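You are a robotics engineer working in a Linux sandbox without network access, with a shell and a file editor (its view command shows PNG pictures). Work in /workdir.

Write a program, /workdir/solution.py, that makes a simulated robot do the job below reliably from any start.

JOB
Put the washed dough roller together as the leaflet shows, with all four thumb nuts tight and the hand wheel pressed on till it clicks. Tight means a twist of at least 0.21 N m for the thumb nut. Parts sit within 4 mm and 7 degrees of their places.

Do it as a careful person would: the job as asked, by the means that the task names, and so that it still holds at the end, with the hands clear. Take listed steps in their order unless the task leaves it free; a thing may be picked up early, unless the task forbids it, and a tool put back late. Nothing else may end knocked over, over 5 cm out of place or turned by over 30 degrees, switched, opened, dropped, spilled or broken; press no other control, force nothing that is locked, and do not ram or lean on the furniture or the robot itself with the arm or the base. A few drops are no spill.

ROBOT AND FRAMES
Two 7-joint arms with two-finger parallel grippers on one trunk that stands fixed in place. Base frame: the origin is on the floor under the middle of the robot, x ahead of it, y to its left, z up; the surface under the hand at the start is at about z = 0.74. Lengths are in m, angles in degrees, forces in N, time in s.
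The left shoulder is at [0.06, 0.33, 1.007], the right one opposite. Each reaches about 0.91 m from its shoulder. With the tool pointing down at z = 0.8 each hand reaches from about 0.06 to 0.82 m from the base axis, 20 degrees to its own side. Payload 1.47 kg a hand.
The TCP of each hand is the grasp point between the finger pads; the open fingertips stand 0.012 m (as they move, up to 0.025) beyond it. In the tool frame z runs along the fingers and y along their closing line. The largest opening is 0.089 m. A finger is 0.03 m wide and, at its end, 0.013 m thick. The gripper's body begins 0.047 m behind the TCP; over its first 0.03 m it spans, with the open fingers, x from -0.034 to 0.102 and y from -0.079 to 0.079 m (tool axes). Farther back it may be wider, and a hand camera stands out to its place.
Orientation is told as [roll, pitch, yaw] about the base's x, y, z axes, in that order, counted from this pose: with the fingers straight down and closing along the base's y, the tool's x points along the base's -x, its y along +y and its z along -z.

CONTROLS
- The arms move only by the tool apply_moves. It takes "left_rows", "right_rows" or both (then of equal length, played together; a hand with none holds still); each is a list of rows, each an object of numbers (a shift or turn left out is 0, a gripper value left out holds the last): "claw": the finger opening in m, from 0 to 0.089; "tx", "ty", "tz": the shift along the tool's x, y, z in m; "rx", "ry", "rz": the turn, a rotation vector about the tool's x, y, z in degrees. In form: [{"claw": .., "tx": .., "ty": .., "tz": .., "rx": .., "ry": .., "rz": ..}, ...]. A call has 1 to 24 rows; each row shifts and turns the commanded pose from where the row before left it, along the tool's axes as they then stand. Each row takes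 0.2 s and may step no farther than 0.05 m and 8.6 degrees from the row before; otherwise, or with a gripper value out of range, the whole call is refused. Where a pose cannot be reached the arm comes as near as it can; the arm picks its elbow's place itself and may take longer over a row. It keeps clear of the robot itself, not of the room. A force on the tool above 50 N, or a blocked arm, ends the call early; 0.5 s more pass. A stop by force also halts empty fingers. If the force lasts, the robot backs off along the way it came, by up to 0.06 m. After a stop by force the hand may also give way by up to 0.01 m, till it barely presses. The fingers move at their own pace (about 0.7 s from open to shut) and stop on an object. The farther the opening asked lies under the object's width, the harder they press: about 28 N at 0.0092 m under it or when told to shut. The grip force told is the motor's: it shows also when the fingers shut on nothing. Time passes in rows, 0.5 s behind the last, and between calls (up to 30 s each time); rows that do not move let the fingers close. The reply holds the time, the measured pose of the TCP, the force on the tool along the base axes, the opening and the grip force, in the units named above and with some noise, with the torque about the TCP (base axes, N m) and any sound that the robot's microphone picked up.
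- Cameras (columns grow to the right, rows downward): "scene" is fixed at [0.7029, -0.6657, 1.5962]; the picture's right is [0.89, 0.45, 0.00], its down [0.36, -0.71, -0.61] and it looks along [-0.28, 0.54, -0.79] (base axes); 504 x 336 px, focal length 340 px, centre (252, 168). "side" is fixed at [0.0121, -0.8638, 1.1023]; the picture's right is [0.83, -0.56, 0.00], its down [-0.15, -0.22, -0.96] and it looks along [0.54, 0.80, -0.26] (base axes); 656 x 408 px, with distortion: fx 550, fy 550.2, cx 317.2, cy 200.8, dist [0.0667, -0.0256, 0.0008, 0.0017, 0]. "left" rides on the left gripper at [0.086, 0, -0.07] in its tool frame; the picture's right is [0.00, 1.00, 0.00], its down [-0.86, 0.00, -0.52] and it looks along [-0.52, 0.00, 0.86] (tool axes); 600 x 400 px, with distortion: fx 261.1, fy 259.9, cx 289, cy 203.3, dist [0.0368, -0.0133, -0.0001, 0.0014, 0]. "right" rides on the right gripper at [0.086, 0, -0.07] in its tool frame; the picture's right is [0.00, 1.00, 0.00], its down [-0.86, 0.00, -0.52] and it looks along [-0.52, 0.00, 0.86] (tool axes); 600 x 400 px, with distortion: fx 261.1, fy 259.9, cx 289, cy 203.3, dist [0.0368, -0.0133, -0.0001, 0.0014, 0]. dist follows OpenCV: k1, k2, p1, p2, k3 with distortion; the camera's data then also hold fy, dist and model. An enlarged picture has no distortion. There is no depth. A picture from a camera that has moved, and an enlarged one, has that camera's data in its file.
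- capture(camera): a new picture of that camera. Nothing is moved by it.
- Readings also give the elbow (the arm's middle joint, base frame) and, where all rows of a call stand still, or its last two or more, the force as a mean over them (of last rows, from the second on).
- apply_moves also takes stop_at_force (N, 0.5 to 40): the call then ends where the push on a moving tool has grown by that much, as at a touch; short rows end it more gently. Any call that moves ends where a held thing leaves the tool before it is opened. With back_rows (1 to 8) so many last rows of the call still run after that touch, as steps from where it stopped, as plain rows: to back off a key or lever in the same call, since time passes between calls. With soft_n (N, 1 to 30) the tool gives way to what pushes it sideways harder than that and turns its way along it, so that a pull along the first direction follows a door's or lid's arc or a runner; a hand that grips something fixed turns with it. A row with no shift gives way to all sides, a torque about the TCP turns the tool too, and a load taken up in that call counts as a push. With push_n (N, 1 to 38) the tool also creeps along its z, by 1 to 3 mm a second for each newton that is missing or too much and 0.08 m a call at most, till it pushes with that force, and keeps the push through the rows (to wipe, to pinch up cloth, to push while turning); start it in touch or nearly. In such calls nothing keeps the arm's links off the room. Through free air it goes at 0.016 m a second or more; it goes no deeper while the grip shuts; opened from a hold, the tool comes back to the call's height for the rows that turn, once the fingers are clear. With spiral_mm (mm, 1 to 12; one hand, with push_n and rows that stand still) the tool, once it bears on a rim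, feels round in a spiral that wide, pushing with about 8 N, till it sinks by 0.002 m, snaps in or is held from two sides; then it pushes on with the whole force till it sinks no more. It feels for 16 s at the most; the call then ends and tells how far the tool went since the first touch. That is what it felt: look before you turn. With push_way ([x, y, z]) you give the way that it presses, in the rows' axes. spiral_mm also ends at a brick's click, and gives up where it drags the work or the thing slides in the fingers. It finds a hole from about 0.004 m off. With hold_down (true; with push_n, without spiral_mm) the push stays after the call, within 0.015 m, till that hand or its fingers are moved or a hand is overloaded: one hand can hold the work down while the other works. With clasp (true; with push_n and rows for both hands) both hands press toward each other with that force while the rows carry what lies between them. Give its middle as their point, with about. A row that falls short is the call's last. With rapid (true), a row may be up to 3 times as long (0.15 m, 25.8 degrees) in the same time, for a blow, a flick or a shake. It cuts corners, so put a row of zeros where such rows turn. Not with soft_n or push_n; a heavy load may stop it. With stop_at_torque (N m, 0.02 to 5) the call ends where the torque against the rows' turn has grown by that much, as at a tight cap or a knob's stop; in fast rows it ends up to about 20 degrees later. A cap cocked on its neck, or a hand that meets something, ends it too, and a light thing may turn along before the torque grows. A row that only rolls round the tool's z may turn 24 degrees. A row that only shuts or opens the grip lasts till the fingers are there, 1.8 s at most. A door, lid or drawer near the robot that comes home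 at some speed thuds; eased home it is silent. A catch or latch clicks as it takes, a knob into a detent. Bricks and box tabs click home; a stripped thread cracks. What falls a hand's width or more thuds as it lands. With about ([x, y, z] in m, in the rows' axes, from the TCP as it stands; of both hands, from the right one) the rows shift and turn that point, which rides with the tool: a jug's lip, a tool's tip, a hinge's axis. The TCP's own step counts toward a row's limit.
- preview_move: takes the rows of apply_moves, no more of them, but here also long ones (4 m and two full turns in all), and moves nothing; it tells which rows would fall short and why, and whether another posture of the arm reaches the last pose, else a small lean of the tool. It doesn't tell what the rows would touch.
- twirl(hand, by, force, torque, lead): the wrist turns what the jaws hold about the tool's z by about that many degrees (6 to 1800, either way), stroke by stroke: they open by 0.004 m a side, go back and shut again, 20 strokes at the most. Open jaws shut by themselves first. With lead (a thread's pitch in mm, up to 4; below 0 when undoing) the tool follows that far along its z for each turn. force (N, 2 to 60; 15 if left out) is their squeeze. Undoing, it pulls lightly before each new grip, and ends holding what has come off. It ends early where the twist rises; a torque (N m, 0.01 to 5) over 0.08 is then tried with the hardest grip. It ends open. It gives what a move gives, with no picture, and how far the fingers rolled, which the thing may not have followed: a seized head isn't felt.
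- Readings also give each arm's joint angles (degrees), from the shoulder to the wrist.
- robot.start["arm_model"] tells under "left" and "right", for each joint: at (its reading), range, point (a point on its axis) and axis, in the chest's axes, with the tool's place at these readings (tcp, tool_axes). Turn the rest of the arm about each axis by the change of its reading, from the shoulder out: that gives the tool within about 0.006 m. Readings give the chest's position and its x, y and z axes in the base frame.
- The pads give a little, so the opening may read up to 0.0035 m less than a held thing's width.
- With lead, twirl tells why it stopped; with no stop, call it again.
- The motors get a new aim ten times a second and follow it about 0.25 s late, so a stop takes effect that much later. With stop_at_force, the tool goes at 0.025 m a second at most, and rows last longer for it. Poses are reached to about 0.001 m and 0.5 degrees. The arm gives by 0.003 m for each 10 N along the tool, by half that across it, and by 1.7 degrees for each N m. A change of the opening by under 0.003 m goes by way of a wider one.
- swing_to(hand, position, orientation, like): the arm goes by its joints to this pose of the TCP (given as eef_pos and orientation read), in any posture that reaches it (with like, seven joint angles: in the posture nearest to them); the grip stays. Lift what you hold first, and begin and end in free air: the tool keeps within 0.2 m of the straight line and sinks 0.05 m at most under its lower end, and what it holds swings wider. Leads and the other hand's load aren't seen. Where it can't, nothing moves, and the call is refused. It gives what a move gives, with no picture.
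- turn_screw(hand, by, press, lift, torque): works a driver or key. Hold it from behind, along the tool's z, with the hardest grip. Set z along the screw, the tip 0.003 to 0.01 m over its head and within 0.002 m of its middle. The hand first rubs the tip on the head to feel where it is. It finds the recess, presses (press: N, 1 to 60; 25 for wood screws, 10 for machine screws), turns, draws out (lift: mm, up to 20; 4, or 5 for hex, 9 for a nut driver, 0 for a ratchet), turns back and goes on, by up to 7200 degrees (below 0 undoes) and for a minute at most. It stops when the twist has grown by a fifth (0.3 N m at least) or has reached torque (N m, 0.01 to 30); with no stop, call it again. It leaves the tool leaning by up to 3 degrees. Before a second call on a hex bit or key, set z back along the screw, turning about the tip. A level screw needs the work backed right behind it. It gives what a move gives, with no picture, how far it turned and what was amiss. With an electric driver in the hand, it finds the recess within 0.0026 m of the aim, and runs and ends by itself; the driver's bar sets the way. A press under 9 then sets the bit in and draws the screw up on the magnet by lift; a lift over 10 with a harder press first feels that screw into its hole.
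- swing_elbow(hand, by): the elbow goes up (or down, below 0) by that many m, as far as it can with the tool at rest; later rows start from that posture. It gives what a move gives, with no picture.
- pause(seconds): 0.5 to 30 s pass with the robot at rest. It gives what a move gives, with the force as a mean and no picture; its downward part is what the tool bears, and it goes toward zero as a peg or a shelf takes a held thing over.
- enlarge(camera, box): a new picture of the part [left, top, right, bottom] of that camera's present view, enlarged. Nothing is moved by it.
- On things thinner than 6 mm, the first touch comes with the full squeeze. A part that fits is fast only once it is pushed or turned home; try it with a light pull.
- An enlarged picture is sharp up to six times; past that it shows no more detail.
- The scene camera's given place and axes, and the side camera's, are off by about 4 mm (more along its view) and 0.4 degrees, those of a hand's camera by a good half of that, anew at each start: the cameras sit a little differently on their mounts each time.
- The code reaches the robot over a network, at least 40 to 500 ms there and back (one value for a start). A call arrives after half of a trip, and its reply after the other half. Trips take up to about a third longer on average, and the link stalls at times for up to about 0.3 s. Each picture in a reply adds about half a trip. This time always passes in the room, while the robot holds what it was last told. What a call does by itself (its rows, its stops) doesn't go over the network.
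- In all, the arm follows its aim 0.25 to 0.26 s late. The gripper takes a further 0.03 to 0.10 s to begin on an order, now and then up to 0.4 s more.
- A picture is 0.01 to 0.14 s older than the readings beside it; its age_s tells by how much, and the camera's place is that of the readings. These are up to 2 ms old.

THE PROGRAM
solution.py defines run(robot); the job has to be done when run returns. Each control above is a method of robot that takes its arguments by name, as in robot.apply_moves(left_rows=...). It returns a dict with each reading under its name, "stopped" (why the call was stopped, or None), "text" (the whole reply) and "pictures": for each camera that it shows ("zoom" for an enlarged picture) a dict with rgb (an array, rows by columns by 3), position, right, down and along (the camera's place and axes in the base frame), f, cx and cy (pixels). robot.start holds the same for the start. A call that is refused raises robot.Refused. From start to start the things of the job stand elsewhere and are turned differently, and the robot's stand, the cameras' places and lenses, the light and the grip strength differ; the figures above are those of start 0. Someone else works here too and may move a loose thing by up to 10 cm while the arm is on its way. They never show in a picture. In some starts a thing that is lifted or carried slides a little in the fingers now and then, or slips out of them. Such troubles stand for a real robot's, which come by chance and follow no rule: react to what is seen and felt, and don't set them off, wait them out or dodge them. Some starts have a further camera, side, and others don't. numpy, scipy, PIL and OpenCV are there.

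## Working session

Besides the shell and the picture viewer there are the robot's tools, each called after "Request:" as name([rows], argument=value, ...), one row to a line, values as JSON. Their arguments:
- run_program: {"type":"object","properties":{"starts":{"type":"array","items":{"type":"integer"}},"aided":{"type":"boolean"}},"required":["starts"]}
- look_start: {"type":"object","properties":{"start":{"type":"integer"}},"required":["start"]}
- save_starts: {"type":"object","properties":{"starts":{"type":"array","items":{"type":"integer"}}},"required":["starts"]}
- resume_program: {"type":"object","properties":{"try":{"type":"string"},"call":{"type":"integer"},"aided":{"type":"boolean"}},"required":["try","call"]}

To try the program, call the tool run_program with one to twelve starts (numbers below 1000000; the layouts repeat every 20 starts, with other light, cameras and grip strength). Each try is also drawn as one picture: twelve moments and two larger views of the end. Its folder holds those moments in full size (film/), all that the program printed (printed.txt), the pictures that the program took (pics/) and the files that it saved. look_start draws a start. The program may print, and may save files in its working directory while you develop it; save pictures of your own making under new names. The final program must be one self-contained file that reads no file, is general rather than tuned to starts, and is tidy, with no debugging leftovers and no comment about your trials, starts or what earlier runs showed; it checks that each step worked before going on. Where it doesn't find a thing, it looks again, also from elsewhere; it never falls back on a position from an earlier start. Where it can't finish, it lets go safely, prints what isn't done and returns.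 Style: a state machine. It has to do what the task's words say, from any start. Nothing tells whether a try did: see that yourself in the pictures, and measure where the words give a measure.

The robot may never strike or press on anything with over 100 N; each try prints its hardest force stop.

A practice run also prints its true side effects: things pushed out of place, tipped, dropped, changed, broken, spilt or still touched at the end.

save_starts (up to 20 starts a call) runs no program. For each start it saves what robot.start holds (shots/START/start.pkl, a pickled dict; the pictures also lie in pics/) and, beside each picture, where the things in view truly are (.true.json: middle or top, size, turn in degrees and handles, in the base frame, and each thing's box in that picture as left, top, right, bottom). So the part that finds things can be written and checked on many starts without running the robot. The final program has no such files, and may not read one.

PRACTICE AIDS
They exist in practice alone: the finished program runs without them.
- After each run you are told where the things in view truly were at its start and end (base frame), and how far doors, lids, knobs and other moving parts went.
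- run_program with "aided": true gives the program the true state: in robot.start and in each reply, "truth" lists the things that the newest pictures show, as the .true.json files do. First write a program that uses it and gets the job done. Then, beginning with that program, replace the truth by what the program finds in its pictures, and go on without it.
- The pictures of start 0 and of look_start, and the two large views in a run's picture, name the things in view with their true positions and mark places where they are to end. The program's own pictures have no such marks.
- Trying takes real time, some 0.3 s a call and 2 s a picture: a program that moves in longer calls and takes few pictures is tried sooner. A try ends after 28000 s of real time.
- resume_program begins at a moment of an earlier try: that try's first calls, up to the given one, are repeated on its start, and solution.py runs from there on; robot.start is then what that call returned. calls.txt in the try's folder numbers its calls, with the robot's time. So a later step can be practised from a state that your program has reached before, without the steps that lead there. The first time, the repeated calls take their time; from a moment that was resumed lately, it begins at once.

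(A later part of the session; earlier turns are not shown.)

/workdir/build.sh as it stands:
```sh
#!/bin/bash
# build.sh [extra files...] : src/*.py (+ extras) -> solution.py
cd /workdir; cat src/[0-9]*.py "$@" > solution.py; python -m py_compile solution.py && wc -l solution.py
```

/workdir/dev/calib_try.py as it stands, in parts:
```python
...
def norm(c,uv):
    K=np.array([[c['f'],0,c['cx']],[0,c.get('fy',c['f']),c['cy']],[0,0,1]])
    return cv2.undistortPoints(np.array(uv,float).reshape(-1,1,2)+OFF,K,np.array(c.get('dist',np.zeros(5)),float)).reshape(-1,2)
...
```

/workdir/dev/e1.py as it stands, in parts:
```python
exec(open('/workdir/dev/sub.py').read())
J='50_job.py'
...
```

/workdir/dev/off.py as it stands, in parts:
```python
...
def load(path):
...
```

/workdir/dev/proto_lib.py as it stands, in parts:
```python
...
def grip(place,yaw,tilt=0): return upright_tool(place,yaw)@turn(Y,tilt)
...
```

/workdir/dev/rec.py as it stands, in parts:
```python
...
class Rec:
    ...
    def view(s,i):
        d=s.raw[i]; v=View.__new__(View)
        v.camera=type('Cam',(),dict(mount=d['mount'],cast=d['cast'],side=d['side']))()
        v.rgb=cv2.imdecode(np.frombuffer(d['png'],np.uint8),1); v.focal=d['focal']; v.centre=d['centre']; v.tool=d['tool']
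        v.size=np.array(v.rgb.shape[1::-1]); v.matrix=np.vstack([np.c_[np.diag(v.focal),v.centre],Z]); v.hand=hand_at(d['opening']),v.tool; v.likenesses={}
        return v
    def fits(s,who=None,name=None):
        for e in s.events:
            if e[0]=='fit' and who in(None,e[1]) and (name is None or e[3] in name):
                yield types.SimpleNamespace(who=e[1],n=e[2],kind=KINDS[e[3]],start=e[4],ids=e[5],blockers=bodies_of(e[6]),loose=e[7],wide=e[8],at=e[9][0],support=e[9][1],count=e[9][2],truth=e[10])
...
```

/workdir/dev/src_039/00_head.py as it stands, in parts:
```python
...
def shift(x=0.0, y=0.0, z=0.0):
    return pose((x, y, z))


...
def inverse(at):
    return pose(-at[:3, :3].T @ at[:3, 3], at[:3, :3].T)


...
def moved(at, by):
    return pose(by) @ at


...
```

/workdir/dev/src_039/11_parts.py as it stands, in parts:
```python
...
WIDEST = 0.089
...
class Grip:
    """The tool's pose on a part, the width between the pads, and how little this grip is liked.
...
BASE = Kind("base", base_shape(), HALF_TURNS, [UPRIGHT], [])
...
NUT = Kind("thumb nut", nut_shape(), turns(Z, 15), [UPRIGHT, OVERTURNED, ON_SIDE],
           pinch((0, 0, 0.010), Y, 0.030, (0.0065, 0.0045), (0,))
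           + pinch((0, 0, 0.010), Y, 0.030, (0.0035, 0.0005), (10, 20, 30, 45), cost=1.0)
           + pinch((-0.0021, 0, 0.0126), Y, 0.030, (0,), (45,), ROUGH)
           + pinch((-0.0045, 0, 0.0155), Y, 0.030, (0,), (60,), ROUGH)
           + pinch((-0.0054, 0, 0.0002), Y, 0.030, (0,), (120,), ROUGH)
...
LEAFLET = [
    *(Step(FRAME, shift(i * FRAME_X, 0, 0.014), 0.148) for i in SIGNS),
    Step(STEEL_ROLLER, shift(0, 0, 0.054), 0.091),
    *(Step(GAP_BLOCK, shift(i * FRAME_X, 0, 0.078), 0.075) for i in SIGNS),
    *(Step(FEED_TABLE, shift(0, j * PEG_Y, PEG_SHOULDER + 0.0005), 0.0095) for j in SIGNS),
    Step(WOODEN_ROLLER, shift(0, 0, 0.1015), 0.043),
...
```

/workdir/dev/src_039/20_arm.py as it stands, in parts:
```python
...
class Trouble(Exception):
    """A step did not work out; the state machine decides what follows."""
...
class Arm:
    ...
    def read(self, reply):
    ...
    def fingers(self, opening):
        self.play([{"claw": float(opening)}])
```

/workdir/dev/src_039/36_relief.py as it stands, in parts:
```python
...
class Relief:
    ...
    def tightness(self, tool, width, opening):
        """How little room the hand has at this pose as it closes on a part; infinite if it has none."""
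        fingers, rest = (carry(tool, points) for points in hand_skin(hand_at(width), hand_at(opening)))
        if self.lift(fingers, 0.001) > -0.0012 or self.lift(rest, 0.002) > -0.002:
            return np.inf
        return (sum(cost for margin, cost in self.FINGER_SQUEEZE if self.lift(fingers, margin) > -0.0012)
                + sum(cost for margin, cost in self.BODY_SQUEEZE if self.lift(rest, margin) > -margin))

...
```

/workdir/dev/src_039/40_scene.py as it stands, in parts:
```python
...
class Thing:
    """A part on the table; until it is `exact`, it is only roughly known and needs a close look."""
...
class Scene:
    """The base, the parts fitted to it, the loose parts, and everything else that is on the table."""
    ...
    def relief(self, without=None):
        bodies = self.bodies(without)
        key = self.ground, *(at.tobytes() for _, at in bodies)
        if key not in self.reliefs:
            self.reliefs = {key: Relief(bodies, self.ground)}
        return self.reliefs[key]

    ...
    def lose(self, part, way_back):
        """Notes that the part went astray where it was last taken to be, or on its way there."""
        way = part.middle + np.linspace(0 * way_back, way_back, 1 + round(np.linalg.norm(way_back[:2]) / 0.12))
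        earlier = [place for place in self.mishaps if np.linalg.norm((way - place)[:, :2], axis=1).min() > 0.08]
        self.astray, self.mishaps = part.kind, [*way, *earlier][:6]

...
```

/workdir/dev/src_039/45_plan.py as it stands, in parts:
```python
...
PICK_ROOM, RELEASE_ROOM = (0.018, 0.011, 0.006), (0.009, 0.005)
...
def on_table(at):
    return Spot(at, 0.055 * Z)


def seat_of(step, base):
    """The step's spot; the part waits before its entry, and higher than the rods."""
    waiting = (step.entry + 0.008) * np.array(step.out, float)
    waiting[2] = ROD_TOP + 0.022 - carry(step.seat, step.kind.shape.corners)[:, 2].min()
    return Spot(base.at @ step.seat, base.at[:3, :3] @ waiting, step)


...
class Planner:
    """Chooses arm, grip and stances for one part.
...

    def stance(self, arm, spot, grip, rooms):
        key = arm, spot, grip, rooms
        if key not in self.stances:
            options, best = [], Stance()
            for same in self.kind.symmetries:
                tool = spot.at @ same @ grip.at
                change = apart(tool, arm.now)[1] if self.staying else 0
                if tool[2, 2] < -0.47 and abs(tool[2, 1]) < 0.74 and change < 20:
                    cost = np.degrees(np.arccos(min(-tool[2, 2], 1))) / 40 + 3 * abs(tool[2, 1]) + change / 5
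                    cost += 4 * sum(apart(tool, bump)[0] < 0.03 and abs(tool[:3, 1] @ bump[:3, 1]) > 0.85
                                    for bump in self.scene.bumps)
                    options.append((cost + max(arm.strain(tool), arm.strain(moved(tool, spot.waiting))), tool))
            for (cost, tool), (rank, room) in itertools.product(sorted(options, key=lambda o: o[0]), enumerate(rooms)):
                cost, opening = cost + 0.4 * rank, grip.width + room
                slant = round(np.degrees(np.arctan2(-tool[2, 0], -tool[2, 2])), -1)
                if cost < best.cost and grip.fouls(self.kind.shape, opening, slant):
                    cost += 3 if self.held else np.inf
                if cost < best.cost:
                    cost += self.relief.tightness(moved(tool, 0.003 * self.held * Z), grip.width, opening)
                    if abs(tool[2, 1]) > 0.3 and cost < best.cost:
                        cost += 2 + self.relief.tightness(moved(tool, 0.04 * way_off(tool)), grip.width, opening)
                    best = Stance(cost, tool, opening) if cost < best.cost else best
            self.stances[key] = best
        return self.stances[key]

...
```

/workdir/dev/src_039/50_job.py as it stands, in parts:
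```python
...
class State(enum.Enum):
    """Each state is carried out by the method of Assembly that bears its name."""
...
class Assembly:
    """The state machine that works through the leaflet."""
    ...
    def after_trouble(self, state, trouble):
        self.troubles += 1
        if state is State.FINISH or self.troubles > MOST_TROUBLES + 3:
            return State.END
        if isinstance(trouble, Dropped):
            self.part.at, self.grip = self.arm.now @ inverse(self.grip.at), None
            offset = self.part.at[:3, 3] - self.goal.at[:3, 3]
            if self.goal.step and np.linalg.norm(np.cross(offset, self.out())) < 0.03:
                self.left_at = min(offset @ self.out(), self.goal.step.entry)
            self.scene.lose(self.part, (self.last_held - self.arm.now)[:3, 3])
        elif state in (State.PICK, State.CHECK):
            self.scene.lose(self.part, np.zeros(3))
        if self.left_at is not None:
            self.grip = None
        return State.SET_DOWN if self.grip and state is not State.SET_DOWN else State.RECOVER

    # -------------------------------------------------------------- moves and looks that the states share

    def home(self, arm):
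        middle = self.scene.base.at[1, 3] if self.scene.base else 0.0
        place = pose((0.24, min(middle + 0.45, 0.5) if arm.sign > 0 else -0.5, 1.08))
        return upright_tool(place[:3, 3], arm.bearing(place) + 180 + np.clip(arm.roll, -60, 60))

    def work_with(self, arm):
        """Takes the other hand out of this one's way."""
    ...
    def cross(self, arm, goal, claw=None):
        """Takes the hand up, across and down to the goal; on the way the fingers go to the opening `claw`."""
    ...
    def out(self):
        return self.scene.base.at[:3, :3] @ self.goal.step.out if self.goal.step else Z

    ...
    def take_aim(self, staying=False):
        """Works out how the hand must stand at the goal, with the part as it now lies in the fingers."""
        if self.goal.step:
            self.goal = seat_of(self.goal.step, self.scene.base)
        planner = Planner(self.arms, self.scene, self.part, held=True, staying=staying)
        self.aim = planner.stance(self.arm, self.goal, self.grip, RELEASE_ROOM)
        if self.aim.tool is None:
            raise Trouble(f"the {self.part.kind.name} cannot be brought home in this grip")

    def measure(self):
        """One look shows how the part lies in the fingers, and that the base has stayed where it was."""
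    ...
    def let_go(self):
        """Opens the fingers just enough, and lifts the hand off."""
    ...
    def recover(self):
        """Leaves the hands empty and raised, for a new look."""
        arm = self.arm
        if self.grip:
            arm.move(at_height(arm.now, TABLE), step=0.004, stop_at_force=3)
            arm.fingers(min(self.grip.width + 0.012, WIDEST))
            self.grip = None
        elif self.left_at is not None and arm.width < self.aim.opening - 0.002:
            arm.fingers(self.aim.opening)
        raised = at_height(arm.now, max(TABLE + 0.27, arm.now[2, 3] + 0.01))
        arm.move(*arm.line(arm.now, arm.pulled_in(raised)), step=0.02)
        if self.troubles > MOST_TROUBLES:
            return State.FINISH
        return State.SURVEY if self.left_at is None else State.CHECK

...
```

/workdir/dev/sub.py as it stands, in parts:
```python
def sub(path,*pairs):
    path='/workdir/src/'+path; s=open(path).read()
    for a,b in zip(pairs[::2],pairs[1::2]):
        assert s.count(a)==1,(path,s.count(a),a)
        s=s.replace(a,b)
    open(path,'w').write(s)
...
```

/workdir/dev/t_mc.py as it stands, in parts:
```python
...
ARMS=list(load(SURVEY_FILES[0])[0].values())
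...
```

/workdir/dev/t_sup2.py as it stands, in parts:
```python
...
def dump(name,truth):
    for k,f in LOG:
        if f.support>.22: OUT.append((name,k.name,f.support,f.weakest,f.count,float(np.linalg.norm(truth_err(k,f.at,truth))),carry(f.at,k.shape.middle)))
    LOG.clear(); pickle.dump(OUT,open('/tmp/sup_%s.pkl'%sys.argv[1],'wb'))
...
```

```bash
cd /workdir && cat > /tmp/e.py <<'EOF'
exec(open('/workdir/dev/sub.py').read())
sub('src/45_plan.py',
"""                    cost += self.relief.tightness(moved(tool, 0.003 * self.held * Z), grip.width, opening)
""",
"""                    cost += min(self.relief.tightness(moved(tool, rise * Z), grip.width, opening) + extra
                                for rise, extra in self.rises(spot))
""",
"""    def stance(self, arm, spot, grip, rooms):
""",
"""    def rises(self, spot):
        \"\"\"How far above the spot the hand may stop, and at what cost; a nut, or a part put down, can be let go early.\"\"\"
        if not self.held:
            return [(0.0, 0)]
        return [(0.003, 0)] if spot.step and self.kind is not NUT else [(0.003, 0), (0.011, 8)]

    def stance(self, arm, spot, grip, rooms):
""")
sub('src/50_job.py',
"""        if isinstance(trouble, Dropped):
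            self.part.at, self.grip = self.arm.now @ inverse(self.grip.at), None
            offset = self.part.at[:3, 3] - self.goal.at[:3, 3]
            if self.goal.step and np.linalg.norm(np.cross(offset, self.out())) < 0.03:
                self.left_at = min(offset @ self.out(), self.goal.step.entry)
            self.scene.lose(self.part, (self.last_held - self.arm.now)[:3, 3])
        elif state in (State.PICK, State.CHECK):
            self.scene.lose(self.part, np.zeros(3))
""",
"""        if isinstance(trouble, Dropped):
            self.note_loss((self.last_held - self.arm.now)[:3, 3])
        elif state in (State.PICK, State.CHECK):
            self.scene.lose(self.part, np.zeros(3))
        elif state is State.CHOOSE and self.troubles > 2:
            self.scene.astray = self.todo[0].kind
""",
"""        return State.SET_DOWN if self.grip and state is not State.SET_DOWN else State.RECOVER
""",
"""        return State.SET_DOWN if self.grip and state is not State.SET_DOWN else State.RECOVER

    def note_loss(self, way_back):
        \"\"\"The part has left the fingers here or on the way here; over its seat it may have slid in.\"\"\"
        self.part.at, self.grip = self.arm.now @ inverse(self.grip.at), None
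        offset = self.part.at[:3, 3] - self.goal.at[:3, 3]
        if self.goal.step and np.linalg.norm(np.cross(offset, self.out())) < 0.03:
            self.left_at = min(offset @ self.out(), self.goal.step.entry)
        self.scene.lose(self.part, way_back)
""",
"""            arm.fingers(min(self.grip.width + 0.012, WIDEST))
            self.grip = None
""",
"""            arm.fingers(min(self.grip.width + 0.012, WIDEST))
            self.note_loss(np.zeros(3))
""")
EOF
python /tmp/e.py && diff -r src dev/src_039; cat src/30_camera.py | sed -n 1,75p; sed -n 1,110p src/20_arm.py; sed -n 390,402p runs/039_start303/calls.txt | cut -c1-200
```

```text
# ------------------------------------------------------------------ cameras

# For each colour: the angle of (log red / green, log blue / green), its tolerance,
# and the strengths at which the colour sets in and is full.
HUES = {RED: (1, 20, 0.16, 0.32), GREEN: (-147, 22, 0.2, 0.36), YELLOW: (-80, 11, 0.34, 0.50),
        BLUE: (126, 18, 0.2, 0.34), ORANGE: (-53, 12, 0.28, 0.40), WOOD: (-58, 18, 0.11, 0.19)}
SLOPE_UNIT = 1 / 8192


def ramp(values, low, high):
    return np.clip((values - low) / (high - low), 0, 1)


def chroma_of(shade):
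    return shade[..., [0, 2]] - shade[..., 1:2]


class Camera:
    """A hand camera, with its colour cast and the mount that calibration finds for it."""

    def __init__(self, arm):
        self.arm, self.mount, self.offsets = arm, CAMERA_MOUNT, []
        picture = arm.robot.start["pictures"][arm.side]
        shade = cv2.blur(np.log(picture["rgb"].astype(np.float32) + 10), (5, 5))[::4, ::4]
        chromas = chroma_of(shade[shade.min(2) > np.log(70)])
        self.cast = np.zeros(2, np.float32)
        for radius in (0.3, 0.25, 0.2, 0.15, 0.12, 0.1):
            near = np.linalg.norm(chromas - self.cast, axis=1) < radius
            self.cast = np.median(chromas[near], axis=0) if near.any() else self.cast
        self.first = View(self, picture)

    def take(self, around=None):
        """A new view; enlarged if there are points (base frame) that it should be filled with."""
        robot, side = self.arm.robot, self.arm.side
        if around is not None:
            pixels = self.first.pixels(carry(inverse(self.arm.now @ self.mount), around))
            limit = self.first.size
            half = np.clip(np.ptp(pixels, axis=0) / limit, 0.25, 1).max() * limit / 2
            middle = np.clip((pixels.min(0) + pixels.max(0)) / 2, half, limit - half)
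            if half[0] < 0.4 * limit[0]:
                frame = [int(value) for value in np.r_[middle - half, middle + half]]
                return View(self, robot.enlarge(camera=side, box=frame)["pictures"]["zoom"])
        return View(self, robot.capture(camera=side)["pictures"][side])


class View:
    """One picture without distortion, and where it was taken from."""

    def __init__(self, camera, picture):
        self.camera = camera
        self.focal = np.array([picture["f"], picture.get("fy") or picture["f"]])
        self.centre = np.array([picture["cx"], picture["cy"]]) + (-0.25, -0.5)
        self.rgb = picture["rgb"]
        self.size = np.array(self.rgb.shape[1::-1])
        self.matrix = np.vstack([np.c_[np.diag(self.focal), self.centre], Z])
        if picture.get("dist") is not None:
            sources, _ = cv2.initUndistortRectifyMap(self.matrix, np.array(picture["dist"], float), None, self.matrix,
                                                     self.size.tolist(), cv2.CV_32FC2)
            self.rgb = cv2.remap(self.rgb, sources, None, cv2.INTER_CUBIC, borderMode=cv2.BORDER_REPLICATE)
        left, _, right = np.linalg.svd(np.array([picture["right"], picture["down"], picture["along"]]).T)
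        given = pose(picture["position"], left @ right) @ inverse(CAMERA_MOUNT)
        camera.offsets.append(twist_between(given, camera.arm.now))
        self.tool = nudge(given, np.median(camera.offsets, axis=0))
        self.hand = hand_at(camera.arm.width), self.tool
        self.likenesses = {}

    @property
    def eye(self):
        return self.tool @ self.camera.mount

    def pixels(self, seen):
        return seen[..., :2] / np.maximum(seen[..., 2:], 0.005) * self.focal + self.centre



# ------------------------------------------------------------------ arms

class Trouble(Exception):
    """A step did not work out; the state machine decides what follows."""


class Dropped(Trouble):
    """The held part has left the fingers."""


class Arm:
    """One arm: where it is, where it can go, and the calls that move it."""

    def __init__(self, robot, side):
        self.robot, self.side = robot, side
        self.sign = 1 if side == "left" else -1
        model = robot.start["arm_model"][side]
        chest, along = np.array(robot.start["chest position"]), np.array(model["tool_axes"][2])
        points, tcp = chest + model["point"], chest + model["tcp"]
        self.joints = list(zip(points, unit(np.array(model["axis"])), model["at"]))
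        self.limits, self.first_tool = np.transpose(model["range"]), pose(tcp, np.transpose(model["tool_axes"]))
        self.shoulder = points[1]
        self.length = np.linalg.norm(points[3] - points[1]) + np.linalg.norm(points[4] - points[3])
        self.wrist_behind = (tcp - points[5]) @ along
        self.wrist_aside = np.linalg.norm(tcp - points[5] - self.wrist_behind * along)
        self.shunned, self.heard = [], ""
        self.read(robot.start)
        self.camera = Camera(self)

    def read(self, reply):
        self.reply = reply
        self.heard += reply.get("heard") or ""
        self.now = tool_pose(reply[self.side + "_eef_pos"], reply[self.side + "_orientation"])
        self.width = reply[self.side + "_width"]
        self.force = np.array(reply.get(self.side + "_mean force", reply[self.side + "_wrist_force"]))
        self.angles = np.array(reply[self.side + "_joint angles"], float)
        self.roll = self.sign * self.angles[6]

    def tool_at(self, angles):
        """The tool's pose at these joint angles, and the twist that each joint gives it there."""
        at, hinges = np.eye(4), []
        for (point, axis, first), angle in zip(self.joints, angles):
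            hinges.append((carry(at, point), at[:3, :3] @ axis))
            at = at @ pose(point) @ turn(axis, angle - first) @ pose(-point)
        at, (points, axes) = at @ self.first_tool, np.swapaxes(hinges, 0, 1)
        return at, np.c_[np.cross(axes, at[:3, 3] - points), axes].T

    def posture(self, tool, like=None):
        """Joint angles for the pose, with the elbow at its highest or as in `like`; None if there are none."""
        elbow_high = -self.sign * self.bearing(tool), 0, 0, 100, 0, 80, self.sign * self.roll_for(tool)
        angles = elbow_high if like is None else like
        for _ in range(25):
            at, rates = self.tool_at(angles)
            error, rates[:, 2] = twist_between(at, tool), 0
            if np.abs(error).max() < 0.001:
                return angles if (self.limits[0] < angles).all() and (angles < self.limits[1]).all() else None
            angles = angles + np.clip(np.degrees(np.linalg.lstsq(rates, error, rcond=1e-3)[0]), -20, 20)
        return None

    def bearing(self, tool):
        return np.degrees(np.arctan2(tool[1, 3] - self.shoulder[1], tool[0, 3] - self.shoulder[0]))

    def roll_for(self, tool):
        """About where the last joint stands at this pose, in degrees from its middle, counted like a yaw."""
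        return wrapped(lean_and_yaw(tool)[1] - self.bearing(tool) - 180)

    def slack(self, tool):
        """How far this pose is from where the arm would be fully stretched or fully folded."""
        to_hand = tool[:3, 3] - self.wrist_behind * tool[:3, 2] - self.shoulder
        along = to_hand @ tool[:3, 2]
        stretch = np.hypot(np.linalg.norm(to_hand - along * tool[:3, 2]) - self.wrist_aside, along)
        return min(self.length - stretch, stretch - 0.12, np.hypot(*to_hand[:2]) - 0.14)

    def strain(self, tool):
        """How little the arm likes this pose; infinite if it is out of reach or has failed before."""
        slack = self.slack(tool)
        roll = abs(self.roll_for(tool)) if slack > 0.012 else np.inf
        if roll > 145 or any((np.array(apart(tool, other)) < (0.012, 12)).all() for other in self.shunned):
            return np.inf
        return (roll / 145) ** 4 + max(0.0, 0.05 - slack) * 30

    def pulled_in(self, tool):
        """The pose, drawn level toward the shoulder as far as it takes to reach it."""
        way = (self.shoulder - tool[:3, 3]) * (1, 1, 0)
        for _ in range(60):
            if self.slack(tool) > 0.01 or way @ way < 0.1:
                break
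            tool = moved(tool, 0.005 * unit(way))
        return tool

    def between(self, start, goal, step, degrees=8.0):
        """Poses from start to goal, turning the way round that the last joint allows."""
        (lean, yaw), (goal_lean, goal_yaw) = lean_and_yaw(start), lean_and_yaw(goal)
        roll = self.roll_for(start)
        if apart(start, self.now)[1] < 5:
            roll = self.roll + wrapped(roll - self.roll)
        spin = wrapped(goal_yaw - yaw)
        if abs(spin) > 10:
            spin = self.roll_for(goal) - roll + self.bearing(goal) - self.bearing(start)
        way = goal[:3, 3] - start[:3, 3]
        angle = np.hypot(spin, np.degrees(np.linalg.norm(goal_lean - lean)))
        angle *= np.sqrt(1 + np.linalg.norm([lean, goal_lean], axis=1).max() / 2)
        count = max(1, int(np.ceil(max(np.linalg.norm(way) / step, angle / degrees) - 1e-6)))
        return [upright_tool(start[:3, 3] + share * way, yaw + share * spin, lean + share * (goal_lean - lean))
                for share in np.arange(1, count + 1) / count]

    def line(self, start, goal):
        """Poses on the straightest way from start to goal that stays in reach."""
390 778.9 s apply_moves
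391 780.9 s apply_moves
392 782.5 s apply_moves
393 784.5 s apply_moves
394 786.2 s swing_to
395 788.3 s apply_moves
396 791.0 s swing_to
397 791.4 s capture
398 795.7 s apply_moves
399 797.8 s apply_moves
400 800.6 s apply_moves
401 803.6 s swing_to
402 805.0 s apply_moves
Traceback (most recent call last):
  File "/tmp/e.py", line 2, in <module>
    sub('src/45_plan.py',
    ~~~^^^^^^^^^^^^^^^^^^
    """                    cost += self.relief.tightness(moved(tool, 0.003 * self.held * Z), grip.width, opening)
    ^^^^^^^^^^^^^^^^^^^^^^^^^^^^^^^^^^^^^^^^^^^^^^^^^^^^^^^^^^^^^^^^^^^^^^^^^^^^^^^^^^^^^^^^^^^^^^^^^^^^^^^^^^^^^
    ...<12 lines>...
        def stance(self, arm, spot, grip, rooms):
        ^^^^^^^^^^^^^^^^^^^^^^^^^^^^^^^^^^^^^^^^^
    """)
    ^^^^
  File "<string>", line 2, in sub
FileNotFoundError: [Errno 2] No such file or directory: '/workdir/src/src/45_plan.py'
```

```bash
cd /workdir && sed -i "s#sub('src/#sub('#" /tmp/e.py && cat >> /tmp/e.py <<'EOF'
sub('50_job.py',
"""        self.aim = planner.stance(self.arm, self.goal, self.grip, RELEASE_ROOM)
        if self.aim.tool is None:
            raise Trouble(f"the {self.part.kind.name} cannot be brought home in this grip")
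""",
"""        aim = planner.stance(self.arm, self.goal, self.grip, RELEASE_ROOM)
        if aim.tool is None:
            raise Trouble(f"the {self.part.kind.name} cannot be brought home in this grip")
        self.aim = aim
""")
EOF
python /tmp/e.py && diff -r src dev/src_039; awk 'length>120' src/*.py
cat > /tmp/t303.py <<'EOF'
import sys; sys.argv=['x']
exec(open('/workdir/dev/t_replan.py').read())
r=Rec('039_start303')
fs=[f for f in r.fits('measure') if f.n==397]
held=fs[1]; base=fs[2].start; v=r.view(held.ids[0])
g=[e for e in r.events if e[0]=='ground'][0]
s=Scene(); s.ground.heights[:]=cv2.imdecode(np.frombuffer(g[1],np.uint8),-1).view(np.int16); s.front=g[2]
s.base=Thing(BASE,base); s.fitted=LEAFLET[:12]+[LEAFLET[15]]
print([ (i,st.kind.name,st.seat[:2,3]) for i,st in enumerate(LEAFLET) if st.kind is NUT])
pick=[f for f in r.fits('pick') if f.n==389][0]
part=Thing(NUT,pick.at); arm=[a for a in ARMS if a.side=='right'][0]; arm.now=v.tool
for deeper in (0,0.002,0.004,0.006,0.008):
    grip=Grip(inverse(held.at)@v.tool@shift(z=deeper),0.03)
    pl=Planner(ARMS,s,part,held=True,staying=True)
    a=pl.stance(arm,seat_of(LEAFLET[12],s.base),grip,RELEASE_ROOM)
    pl=Planner(ARMS,s,part,held=True)
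    b=pl.stance(arm,on_table(part.at),grip,RELEASE_ROOM)
    print(deeper,grip.at[:3,3]*1000,a.cost,a.opening,b.cost)
views={d['side']:d for d in r.raw.values()}
pickle.dump(dict(base=base,ground=s.ground.heights,front=s.front,cams={k:(d['mount'],d['cast']) for k,d in views.items()},part=pick.at,grip=inverse(fs[0].start)@v.tool),open('/workdir/dev/st303.pkl','wb'))
# the surveys after the loss, with the machine searched too
for k,e in enumerate([e for e in r.events if e[0]=='survey']):
    if e[1]<400 or k>5: continue
    s=Scene(); s.base=Thing(BASE,e[4]); s.fitted=[LEAFLET[i] for i in e[5]]; s.astray=NUT; s.pegs=[]; 
    s.read([r.view(i) for i in e[2]],{KINDS[n]:c for n,c in e[3].items()})
    print(e[1],[(t.kind.name,(t.middle*1000).round().tolist()) for t in s.loose])
EOF
time python /tmp/t303.py
```

```text
diff -r src/45_plan.py dev/src_039/45_plan.py
59,64d58
<     def rises(self, spot):
<         """How far above the spot the hand may stop, and at what cost; a nut, or a part put down, can be let go early."""
<         if not self.held:
<             return [(0.0, 0)]
<         return [(0.003, 0)] if spot.step and self.kind is not NUT else [(0.003, 0), (0.011, 8)]
< 
83,84c77
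<                     cost += min(self.relief.tightness(moved(tool, rise * Z), grip.width, opening) + extra
<                                 for rise, extra in self.rises(spot))
---
>                     cost += self.relief.tightness(moved(tool, 0.003 * self.held * Z), grip.width, opening)
diff -r src/50_job.py dev/src_039/50_job.py
68c68,72
<             self.note_loss((self.last_held - self.arm.now)[:3, 3])
---
>             self.part.at, self.grip = self.arm.now @ inverse(self.grip.at), None
>             offset = self.part.at[:3, 3] - self.goal.at[:3, 3]
>             if self.goal.step and np.linalg.norm(np.cross(offset, self.out())) < 0.03:
>                 self.left_at = min(offset @ self.out(), self.goal.step.entry)
>             self.scene.lose(self.part, (self.last_held - self.arm.now)[:3, 3])
71,72d74
<         elif state is State.CHOOSE and self.troubles > 2:
<             self.scene.astray = self.todo[0].kind
77,84d78
<     def note_loss(self, way_back):
<         """The part has left the fingers here or on the way here; over its seat it may have slid in."""
<         self.part.at, self.grip = self.arm.now @ inverse(self.grip.at), None
<         offset = self.part.at[:3, 3] - self.goal.at[:3, 3]
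<         if self.goal.step and np.linalg.norm(np.cross(offset, self.out())) < 0.03:
<             self.left_at = min(offset @ self.out(), self.goal.step.entry)
<         self.scene.lose(self.part, way_back)
< 
299,300c293,294
<         aim = planner.stance(self.arm, self.goal, self.grip, RELEASE_ROOM)
<         if aim.tool is None:
---
>         self.aim = planner.stance(self.arm, self.goal, self.grip, RELEASE_ROOM)
>         if self.aim.tool is None:
302d295
<         self.aim = aim
530c523
<             self.note_loss(np.zeros(3))
---
>             self.grip = None
        """How far above the spot the hand may stop, and at what cost; a nut, or a part put down, can be let go early."""
[(12, 'thumb nut', array([-0.09, -0.04])), (13, 'thumb nut', array([-0.09,  0.04])), (14, 'thumb nut', array([ 0.09, -0.04])), (15, 'thumb nut', array([0.09, 0.04]))]
0 [ 0.34 -0.27 22.79] 8.103640598079496 0.039 8.034583521770267
0.002 [ 0.33 -0.26 20.79] 8.103640598135726 0.039 8.034584644113135
0.004 [ 0.32 -0.25 18.79] 8.103640598191987 0.039 8.034585767054024
0.006 [ 0.31 -0.24 16.79] 8.103640598248276 0.039 8.034586890593276
0.008 [ 0.3  -0.23 14.79] inf 0.0 inf
423 [('hand wheel', [560.0, -401.0, 775.0]), ('thumb nut', [458.0, -355.0, 756.0]), ('thumb nut', [446.0, -445.0, 756.0]), ('thumb nut', [565.0, 5.0, 904.0])]
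541 [('hand wheel', [564.0, -399.0, 775.0]), ('thumb nut', [565.0, 5.0, 900.0])]
563 [('hand wheel', [562.0, -395.0, 775.0]), ('thumb nut', [561.0, 5.0, 908.0])]
585 [('hand wheel', [562.0, -401.0, 775.0]), ('thumb nut', [565.0, 5.0, 904.0])]
611 [('hand wheel', [564.0, -399.0, 775.0]), ('thumb nut', [565.0, 5.0, 900.0])]
real	0m11.230s
user	0m12.134s
sys	0m1.650s
```

```bash
cd /workdir && python - <<'EOF'
exec(open('/workdir/dev/sub.py').read())
sub('45_plan.py','"""How far above the spot the hand may stop, and at what cost; a nut, or a part put down, can be let go early."""','"""How far above the spot the hand may stop, at what cost: a nut, or a part put down, can be let go early."""')
EOF
cat > dev/t_r303.py <<'EOF'

STOP_AFTER = 14
_init = Assembly.__init__
def _i(self, robot):
    for side in ('left', 'right'):
        if side not in robot.start.get('pictures', {}):
            robot.start.setdefault('pictures', {})[side] = robot.capture(camera=side)['pictures'][side]
    if 'arm_model' not in robot.start:
        robot.start['arm_model'] = _pk.load(open(sorted(__import__('glob').glob('/workdir/shots/*/start.pkl'))[0], 'rb'))['arm_model']
    _init(self, robot)
    d = _pk.load(open('/workdir/dev/st303.pkl', 'rb')); s = self.scene
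    for arm in self.arms: arm.camera.mount, arm.camera.cast = d['cams'][arm.side]
    s.base = Thing(BASE, d['base']); s.ground.heights[:] = d['ground']; s.front = d['front']
    s.fitted = LEAFLET[:12] + [LEAFLET[15]]; self.todo = [st for st in LEAFLET if st not in s.fitted]
    self.surveys = 2; self.arm = self.arms[1]; self.part = Thing(NUT, d['part']); self.goal = seat_of(LEAFLET[12], s.base)
    self.last_held = self.arm.now
    if MODE != 'survey': self.grip = Grip(d['grip'], 0.03); self.take_aim()
    else: s.lose(Thing(NUT, self.goal.at), np.zeros(3)); self.troubles = 2
Assembly.__init__ = _i
_survey = Assembly.survey
def _first(self):
    Assembly.survey = _survey
    if MODE == 'carry': return State.CARRY
    if MODE == 'set_down': self.measure(); return State.SET_DOWN
    return _survey(self)
Assembly.survey = _first
EOF
echo "MODE='carry'" > /tmp/mode.py; ./build.sh dev/shim.py dev/t_r303.py /tmp/mode.py
```

```text
2474 solution.py
```

Request:
resume_program(try="039_start303", call=396)

```text
start 303: the program ran to its end; ended at 947 s after 67 calls; force stops 0; side effects: none; picture: runs/040_start303/film.png
truly, at the start (base frame, m): roller base middle [0.473, -0.01, 0.821], turned 166.0 degrees; steel roller middle [0.381, 0.25, 0.769], turned -180.0 degrees; wooden roller middle [0.456, 0.26, 0.769], turned -180.0 degrees; side frame middle [0.56, -0.24, 0.81], turned -90.0 degrees; gap block middle [0.426, -0.218, 0.765], turned -179.0 degrees; top block middle [0.645, -0.351, 0.755], turned 24.0 degrees; top bar middle [0.615, 0.335, 0.761], turned -180.0 degrees; feed table middle [0.535, 0.341, 0.762], turned -90.0 degrees; side frame middle [0.56, -0.31, 0.81], turned -90.0 degrees; gap block middle [0.328, -0.299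, 0.756], turned 126.0 degrees; top block middle [0.367, -0.145, 0.753], turned -102.0 degrees; top bar middle [0.615, 0.185, 0.761], turned -180.0 degrees; feed table middle [0.535, 0.179, 0.762], turned -90.0 degrees; hand wheel middle [0.561, -0.412, 0.775], turned 178.0 degrees; thumb nut middle [0.445, -0.449, 0.756], turned -44.0 degrees; thumb nut middle [0.556, -0.165, 0.747], turned -27.0 degrees
truly, at the end (base frame, m): roller base middle [0.473, -0.011, 0.821], turned 166.0 degrees; steel roller middle [0.464, -0.009, 0.794], turned 76.0 degrees; wooden roller middle [0.474, -0.01, 0.841], turned -104.0 degrees; side frame middle [0.391, 0.009, 0.815], turned -14.0 degrees; gap block middle [0.391, 0.009, 0.818], turned 167.0 degrees; top block middle [0.556, -0.03, 0.862], turned 166.0 degrees; top bar middle [0.556, -0.031, 0.882], turned -14.0 degrees; feed table middle [0.487, 0.041, 0.817], turned 166.0 degrees; side frame middle [0.556, -0.031, 0.815], turned -14.0 degrees; gap block middle [0.557, -0.03, 0.818], turned 166.0 degrees; top block middle [0.391, 0.01, 0.862], turned -14.0 degrees; top bar middle [0.391, 0.01, 0.882], turned 166.0 degrees; feed table middle [0.459, -0.063, 0.817], turned 166.0 degrees; hand wheel middle [0.561, -0.412, 0.775], turned 178.0 degrees; thumb nut middle [0.445, -0.449, 0.756], turned -44.0 degrees; thumb nut middle [0.399, 0.045, 0.894], turned -70.0 degrees
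Trouble in trying to choose the next part and look at it closely: no thumb nut is to be seen
Not done: 2 x thumb nut
Not done: 1 x hand wheel
sim 947 s, real 1694 s, cpu 4 s, 67 calls, 211 MB
```

```bash
cd /workdir; grep -v " 0r " runs/040_start303/log.txt | cut -c1-200 | head -90; uptime; ps aux --sort=-%cpu | head -5 | cut -c1-150
```

```text
    0.0  1360 #2 CARRY thumb nut
  793.0  1364 #4   fit measure thumb nut v[1] sup 0.31 n 83 d[ 1.2  0.7 -1.8] r[-0.3  0.5 -0. ] 
  793.0  1364 #4   fit measure thumb nut v[1] sup 0.74 n 82 d[-1.1 -0.6  4.3] r[ 0.8 -1.2  0. ] 
  793.0  1364 #4   fit measure base v[1] sup 0.54 n 57 d[ 0.1 -0.1 -0. ] r[ 0.  0. -0.] 
  793.0  1364 #4   fit measure base v[1] sup 0.54 n 57 d[ 0.1  0.  -0. ] r[ 0.   0.  -0.1] 
  793.0  1364 #4 INSERT thumb nut
  796.0  1369 #5      r 5r {'stop_at_force': 5} p[565.7   4.5 929.1] o[   0.2   -1.2 -149.3] F[ 0.3  0.2 -0.1] T[-0.02, -0.01, -0.01] w28.7 e[ 21.9 -22.4 123.6] 
  798.3  1375 #6      r 10r {'stop_at_force': 5} p[566.5   5.  917.8] o[  -0.1   -1.5 -148.8] F[-0.4 -0.2  0.4] T[-0.07, -0.02, -0.01] w28.7 e[ 22.1 -22.5 123.4] stopped in row 7 (right hand): the for
  798.3  1375 #6 TIGHTEN thumb nut
  799.6  1378 #7      r 1r  p[565.2   5.5 917.8] o[  -0.1   -1.5 -148.8] F[-0.1 -0.1  0.2] T[-0.04, 0.0, 0.0] w38.9 e[ 22.1 -22.5 123.4] 
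  801.9  1381 #8      r 7r  p[566.4   5.8 947. ] o[  -0.1   -1.5 -148.8] F[-0.3  0.3  0.1] T[-0.01, -0.03, 0.0] w38.9 e[ 22.1 -22.6 123.8] 
  806.7  1387 #10      r 1r  p[564.1   4.4 962.5] o[ -0.1   0.1 -16.4] F[ 0.3 -0.   0. ] T[0.02, -0.02, 0.0] w44.0 e[ 21.3 -23.1 124.4] 
  809.5  1390 #11      r 6r {'stop_at_force': 5} p[564.3   3.7 922.9] o[ -0.1   0.1 -16.4] F[0.1 0.1 0.1] T[-0.02, 0.04, 0.01] w44.0 e[ 21.4 -23.  123.9] 
  813.3  1405 #12      r 13r {'stop_at_torque': 0.12} p[564.4   3.8 922. ] o[-0.3 -0.4 63.3] F[1.  2.2 1. ] T[0.01, 0.06, 0.06] w30.1 e[ 17.3 -15.7 122.3] 
  816.9  1410 #13      r 13r  p[565.2   2.4 921.1] o[  0.2   0.1 -11.6] F[-0.8 -0.8 -0.5] T[-0.03, -0.02, 0.0] w37.8 e[ 21.6 -23.2 124.1] 
  818.4  1412 #14      r 3r  p[564.1   4.4 921. ] o[  0.1   0.1 -11.8] F[ 0.1 -0.1 -0.2] T[-0.03, 0.03, 0.02] w37.8 e[ 21.6 -23.3 124.1] 
  822.0  1427 #15      r 13r {'stop_at_torque': 0.12} p[564.2   3.9 921.4] o[-0.2  0.2 64. ] F[ 1.3 -3.9  2.4] T[0.02, 0.07, 0.06] w29.2 e[ 17.5 -15.7 122.3] 
  825.7  1434 #16      r 13r  p[563.9   4.3 921. ] o[  0.2  -0.4 -11.4] F[ 0.1 -0.6  0.9] T[0.03, 0.02, -0.01] w37.7 e[ 21.8 -23.1 124.5] 
  829.3  1449 #17      r 13r {'stop_at_torque': 0.12} p[564.2   3.7 919.5] o[-0.1  0.2 63.9] F[-0.7 -5.7  1.8] T[-0.12, 0.06, 0.04] w29.8 e[ 17.3 -15.4 122. ] 
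  833.6  1457 #18      r 13r  p[563.9   4.6 919.8] o[  0.   -0.3 -11.4] F[ 0.2 -0.6 -0.1] T[-0.01, -0.02, 0.04] w38.2 e[ 22.1 -23.3 123.8] 
  837.2  1471 #19      r 13r {'stop_at_torque': 0.12} p[564.    3.4 918.7] o[-0.1  0.  65. ] F[ 1.8 -2.8  1.8] T[-0.03, 0.11, 0.02] w29.1 e[ 17.2 -15.9 122.2] 
  841.0  1477 #20      r 13r  p[564.1   4.9 919.2] o[ -0.3  -0.4 -11.5] F[ 0.  -0.7  0.3] T[0.01, -0.01, -0.01] w37.8 e[ 21.9 -23.2 123.9] 
  842.4  1479 #21      r 3r  p[564.3   4.1 918.2] o[  0.2   0.1 -11.7] F[ 0.5 -0.2 -0. ] T[-0.02, -0.02, 0.02] w37.8 e[ 21.9 -23.2 123.7] 
  846.1  1493 #22      r 13r {'stop_at_torque': 0.12} p[564.1   3.6 917. ] o[ 0.1 -0.2 63.9] F[-1.  -2.4  2.7] T[-0.01, 0.01, 0.0] w29.5 e[ 17.2 -16.  122. ] 
  849.7  1501 #23      r 13r  p[564.3   4.4 916.8] o[  0.1   0.  -11.8] F[0.2 0.7 0.1] T[-0.02, 0.02, -0.04] w38.1 e[ 21.6 -23.6 123.9] 
  853.4  1517 #24      r 13r {'stop_at_torque': 0.12} p[564.2   3.7 916. ] o[-0.1 -0.2 64.8] F[ 0.3 -3.  -0.5] T[0.0, 0.01, 0.01] w29.6 e[ 17.1 -16.  122.4] 
  857.2  1524 #25      r 13r  p[564.    4.9 915.4] o[  0.2  -0.1 -11.2] F[0.6 0.2 1. ] T[0.0, 0.03, 0.0] w37.5 e[ 21.7 -23.3 123.9] 
  858.7  1526 #26      r 3r  p[563.7   3.5 915.3] o[  0.2  -0.1 -11.5] F[ 0.2  0.2 -0.2] T[0.03, -0.03, 0.02] w37.5 e[ 21.7 -23.3 123.9] 
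  860.2  1527 #27      r 3r  p[564.8   3.3 917.1] o[ -0.3   0.5 -11.5] F[0.1 0.1 0.3] T[-0.02, -0.01, -0.03] w37.5 e[ 22.3 -23.  123.7] 
  861.7  1529 #28      r 3r  p[565.1   4.4 916.9] o[  0.2  -0.1 -11. ] F[0.2 0.1 0.1] T[0.0, 0.01, 0.02] w37.5 e[ 22.3 -23.6 123.9] 
  865.3  1544 #29      r 13r {'stop_at_torque': 0.12} p[564.3   4.5 916. ] o[-0.1 -0.1 64.7] F[ 1.9  3.2 -0.2] T[0.06, -0.03, 0.01] w29.6 e[ 17.4 -16.2 122.1] 
  869.0  1551 #30      r 13r  p[564.7   4.5 915.7] o[  0.   -0.1 -10.8] F[-0.6  0.4  0.1] T[0.01, -0.02, 0.0] w38.2 e[ 21.8 -23.6 123.9] 
  872.0  1564 #31      r 13r {'stop_at_torque': 0.12} p[564.6   3.6 915.2] o[ -0.1  -0.1 165.9] F[ 0.7 -0.3 -0.2] T[-0.01, 0.05, -0.05] w29.1 e[ 19.5 -19.1 123.4] stopped in row 11 (right hand): the t
  883.8  1602 #32 RELEASE thumb nut
  886.0  1605 #33      r 7r  p[565.1   3.6 945.7] o[  0.   -0.1 157. ] F[0.1 0.2 0.5] T[0.02, -0.01, 0.0] w44.7 e[ 19.  -19.6 124. ] 
  886.0  1605 #33 CHECK thumb nut
  890.8  1614 #37   fit check thumb nut v[2, 3] sup 0.71 n 164 d[0.2 0.3 0.6] r[ 0.1 -0.1 -0. ] 
  890.8  1614 #37   fit check thumb nut v[2, 3] sup 0.72 n 165 d[0.2 0.4 0.7] r[ 0.5 -0.2  0.4] 
  890.8  1614 #37 CHOOSE thumb nut
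  890.8  1614 #37 TROUBLE choose Trouble('no thumb nut is to be seen')
  890.8  1614 #37 RECOVER None
  892.9  1615 #38      r 3r  p[ 425.6  -15.8 1094. ] o[   0.1    0.  -106.5] F[ 0.2 -0.2 -0. ] T[-0.04, -0.01, -0.01] w44.7 e[ 10.6 -29.2 129.9] 
  892.9  1615 #38 SURVEY None
  896.7  1620 #40      r 1r  p[ 444.1 -426.2 1053.9] o[  0.   -0.1 -99.9] F[ 0.2  0.  -0.1] T[0.02, -0.02, 0.01] w88.8 e[  2.8 -32.2 130.4] 
  919.3  1654 #52      l 1r  p[ 444.8  404.7 1054.5] o[ -0.2   0.1 100.1] F[-0.1  0.1  0.2] T[0.0, 0.02, 0.0] w88.8 e[  2.3  32.5 130.2] 
  933.8  1676 #61   fit find_base base v10 sup 0.49 n 504 d[ 0.   0.1 -0. ] r[0.  0.  0.1] 
  933.8  1678 #61   scene [('base', [473, -11, 746]), ('hand wheel', [564, -399, 775]), ('thumb nut', [458, -355, 756]), ('thumb nut', [446, -445, 756])] front 0.3015
  933.8  1678 #61 CHOOSE None
  944.0  1691 #66   fit either_way_up thumb nut v[14, 15] sup 0.43 n 210 d[-0.   0.1 -0.3] r[-1.   1.5  0.3] 
  944.0  1691 #66   orient thumb nut v[14, 15] sup 0.65/0.61 n 163 d[-1.6 -3.3  0.3] z[-0.3  0.1 10. ]  0.2s
  944.0  1691 #66 FINISH thumb nut
 05:15:15 up 12:44,  0 users,  load average: 0.08, 0.02, 0.00
USER       PID %CPU %MEM    VSZ   RSS TTY      STAT START   TIME COMMAND
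root         1  0.5  0.3  68828 14284 ?        S<Ll Dec21   3:55 /process_api --firecracker-init --addr 0.0.0.0:2024 --max-ws-buffer-size 32768 --bloc
root      8701  0.1  0.0      0     0 ?        I    05:08   0:00 [kdamond.0]
root      7662  0.0  0.0      0     0 ?        I    02:48   0:02 [kworker/0:0-virtio_vsock]
```

```bash
cd /workdir && python - <<'EOF'
p='/workdir/dev/t_r303.py'; s=open(p).read()
s=s.replace("    if MODE == 'set_down'","    if MODE == 'recover': self.measure(); self.goal = on_table(self.part.at); self.troubles = 2; self.todo = [LEAFLET[12], LEAFLET[13], LEAFLET[14]]; return State.RECOVER\n    if MODE == 'set_down'")
s+="""
_tg = Assembly.tighten
def _t(self):
    if MODE == 'recover': self.let_go(); return State.END
    return _tg(self)
Assembly.tighten = _t
_sv = _survey
def _survey2(self):
    if MODE == 'set_down': return State.END
    return _sv(self)
_survey = _survey2
"""
open(p,'w').write(s)
EOF
echo "MODE='recover'" > /tmp/mode.py; ./build.sh dev/shim.py dev/t_r303.py /tmp/mode.py
```

```text
2486 solution.py
```

Request:
resume_program(try="039_start303", call=396)

```text
start 303: the program ran to its end; ended at 1249 s after 261 calls; force stops 0; side effects: none; picture: runs/041_start303/film.png
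truly, at the start (base frame, m): roller base middle [0.473, -0.01, 0.821], turned 166.0 degrees; steel roller middle [0.381, 0.25, 0.769], turned -180.0 degrees; wooden roller middle [0.456, 0.26, 0.769], turned -180.0 degrees; side frame middle [0.56, -0.24, 0.81], turned -90.0 degrees; gap block middle [0.426, -0.218, 0.765], turned -179.0 degrees; top block middle [0.645, -0.351, 0.755], turned 24.0 degrees; top bar middle [0.615, 0.335, 0.761], turned -180.0 degrees; feed table middle [0.535, 0.341, 0.762], turned -90.0 degrees; side frame middle [0.56, -0.31, 0.81], turned -90.0 degrees; gap block middle [0.328, -0.299, 0.756], turned 126.0 degrees; top block middle [0.367, -0.145, 0.753], turned -102.0 degrees; top bar middle [0.615, 0.185, 0.761], turned -180.0 degrees; feed table middle [0.535, 0.179, 0.762], turned -90.0 degrees; hand wheel middle [0.561, -0.412, 0.775], turned 178.0 degrees; thumb nut middle [0.445, -0.449, 0.756], turned -44.0 degrees; thumb nut middle [0.556, -0.165, 0.747], turned -27.0 degrees
truly, at the end (base frame, m): roller base middle [0.473, -0.01, 0.821], turned 166.0 degrees; steel roller middle [0.463, -0.009, 0.794], turned 76.0 degrees; wooden roller middle [0.474, -0.01, 0.841], turned -104.0 degrees; side frame middle [0.391, 0.009, 0.815], turned -14.0 degrees; gap block middle [0.391, 0.009, 0.818], turned 167.0 degrees; top block middle [0.556, -0.03, 0.862], turned 166.0 degrees; top bar middle [0.555, -0.031, 0.882], turned -14.0 degrees; feed table middle [0.487, 0.041, 0.817], turned 166.0 degrees; side frame middle [0.556, -0.031, 0.815], turned -14.0 degrees; gap block middle [0.557, -0.03, 0.818], turned 166.0 degrees; top block middle [0.391, 0.01, 0.862], turned -14.0 degrees; top bar middle [0.391, 0.01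, 0.882], turned 166.0 degrees; feed table middle [0.459, -0.063, 0.817], turned 166.0 degrees; hand wheel middle [0.561, -0.412, 0.775], turned 178.0 degrees; thumb nut middle [0.445, -0.449, 0.756], turned -44.0 degrees; thumb nut middle [0.399, 0.045, 0.894], turned -70.0 degrees
Trouble in trying to slide it in: the thumb nut does not go in
Trouble in trying to slide it in: the thumb nut does not go in
Not done: 3 x thumb nut
sim 1248 s, real 934 s, cpu 19 s, 261 calls, 228 MB
```

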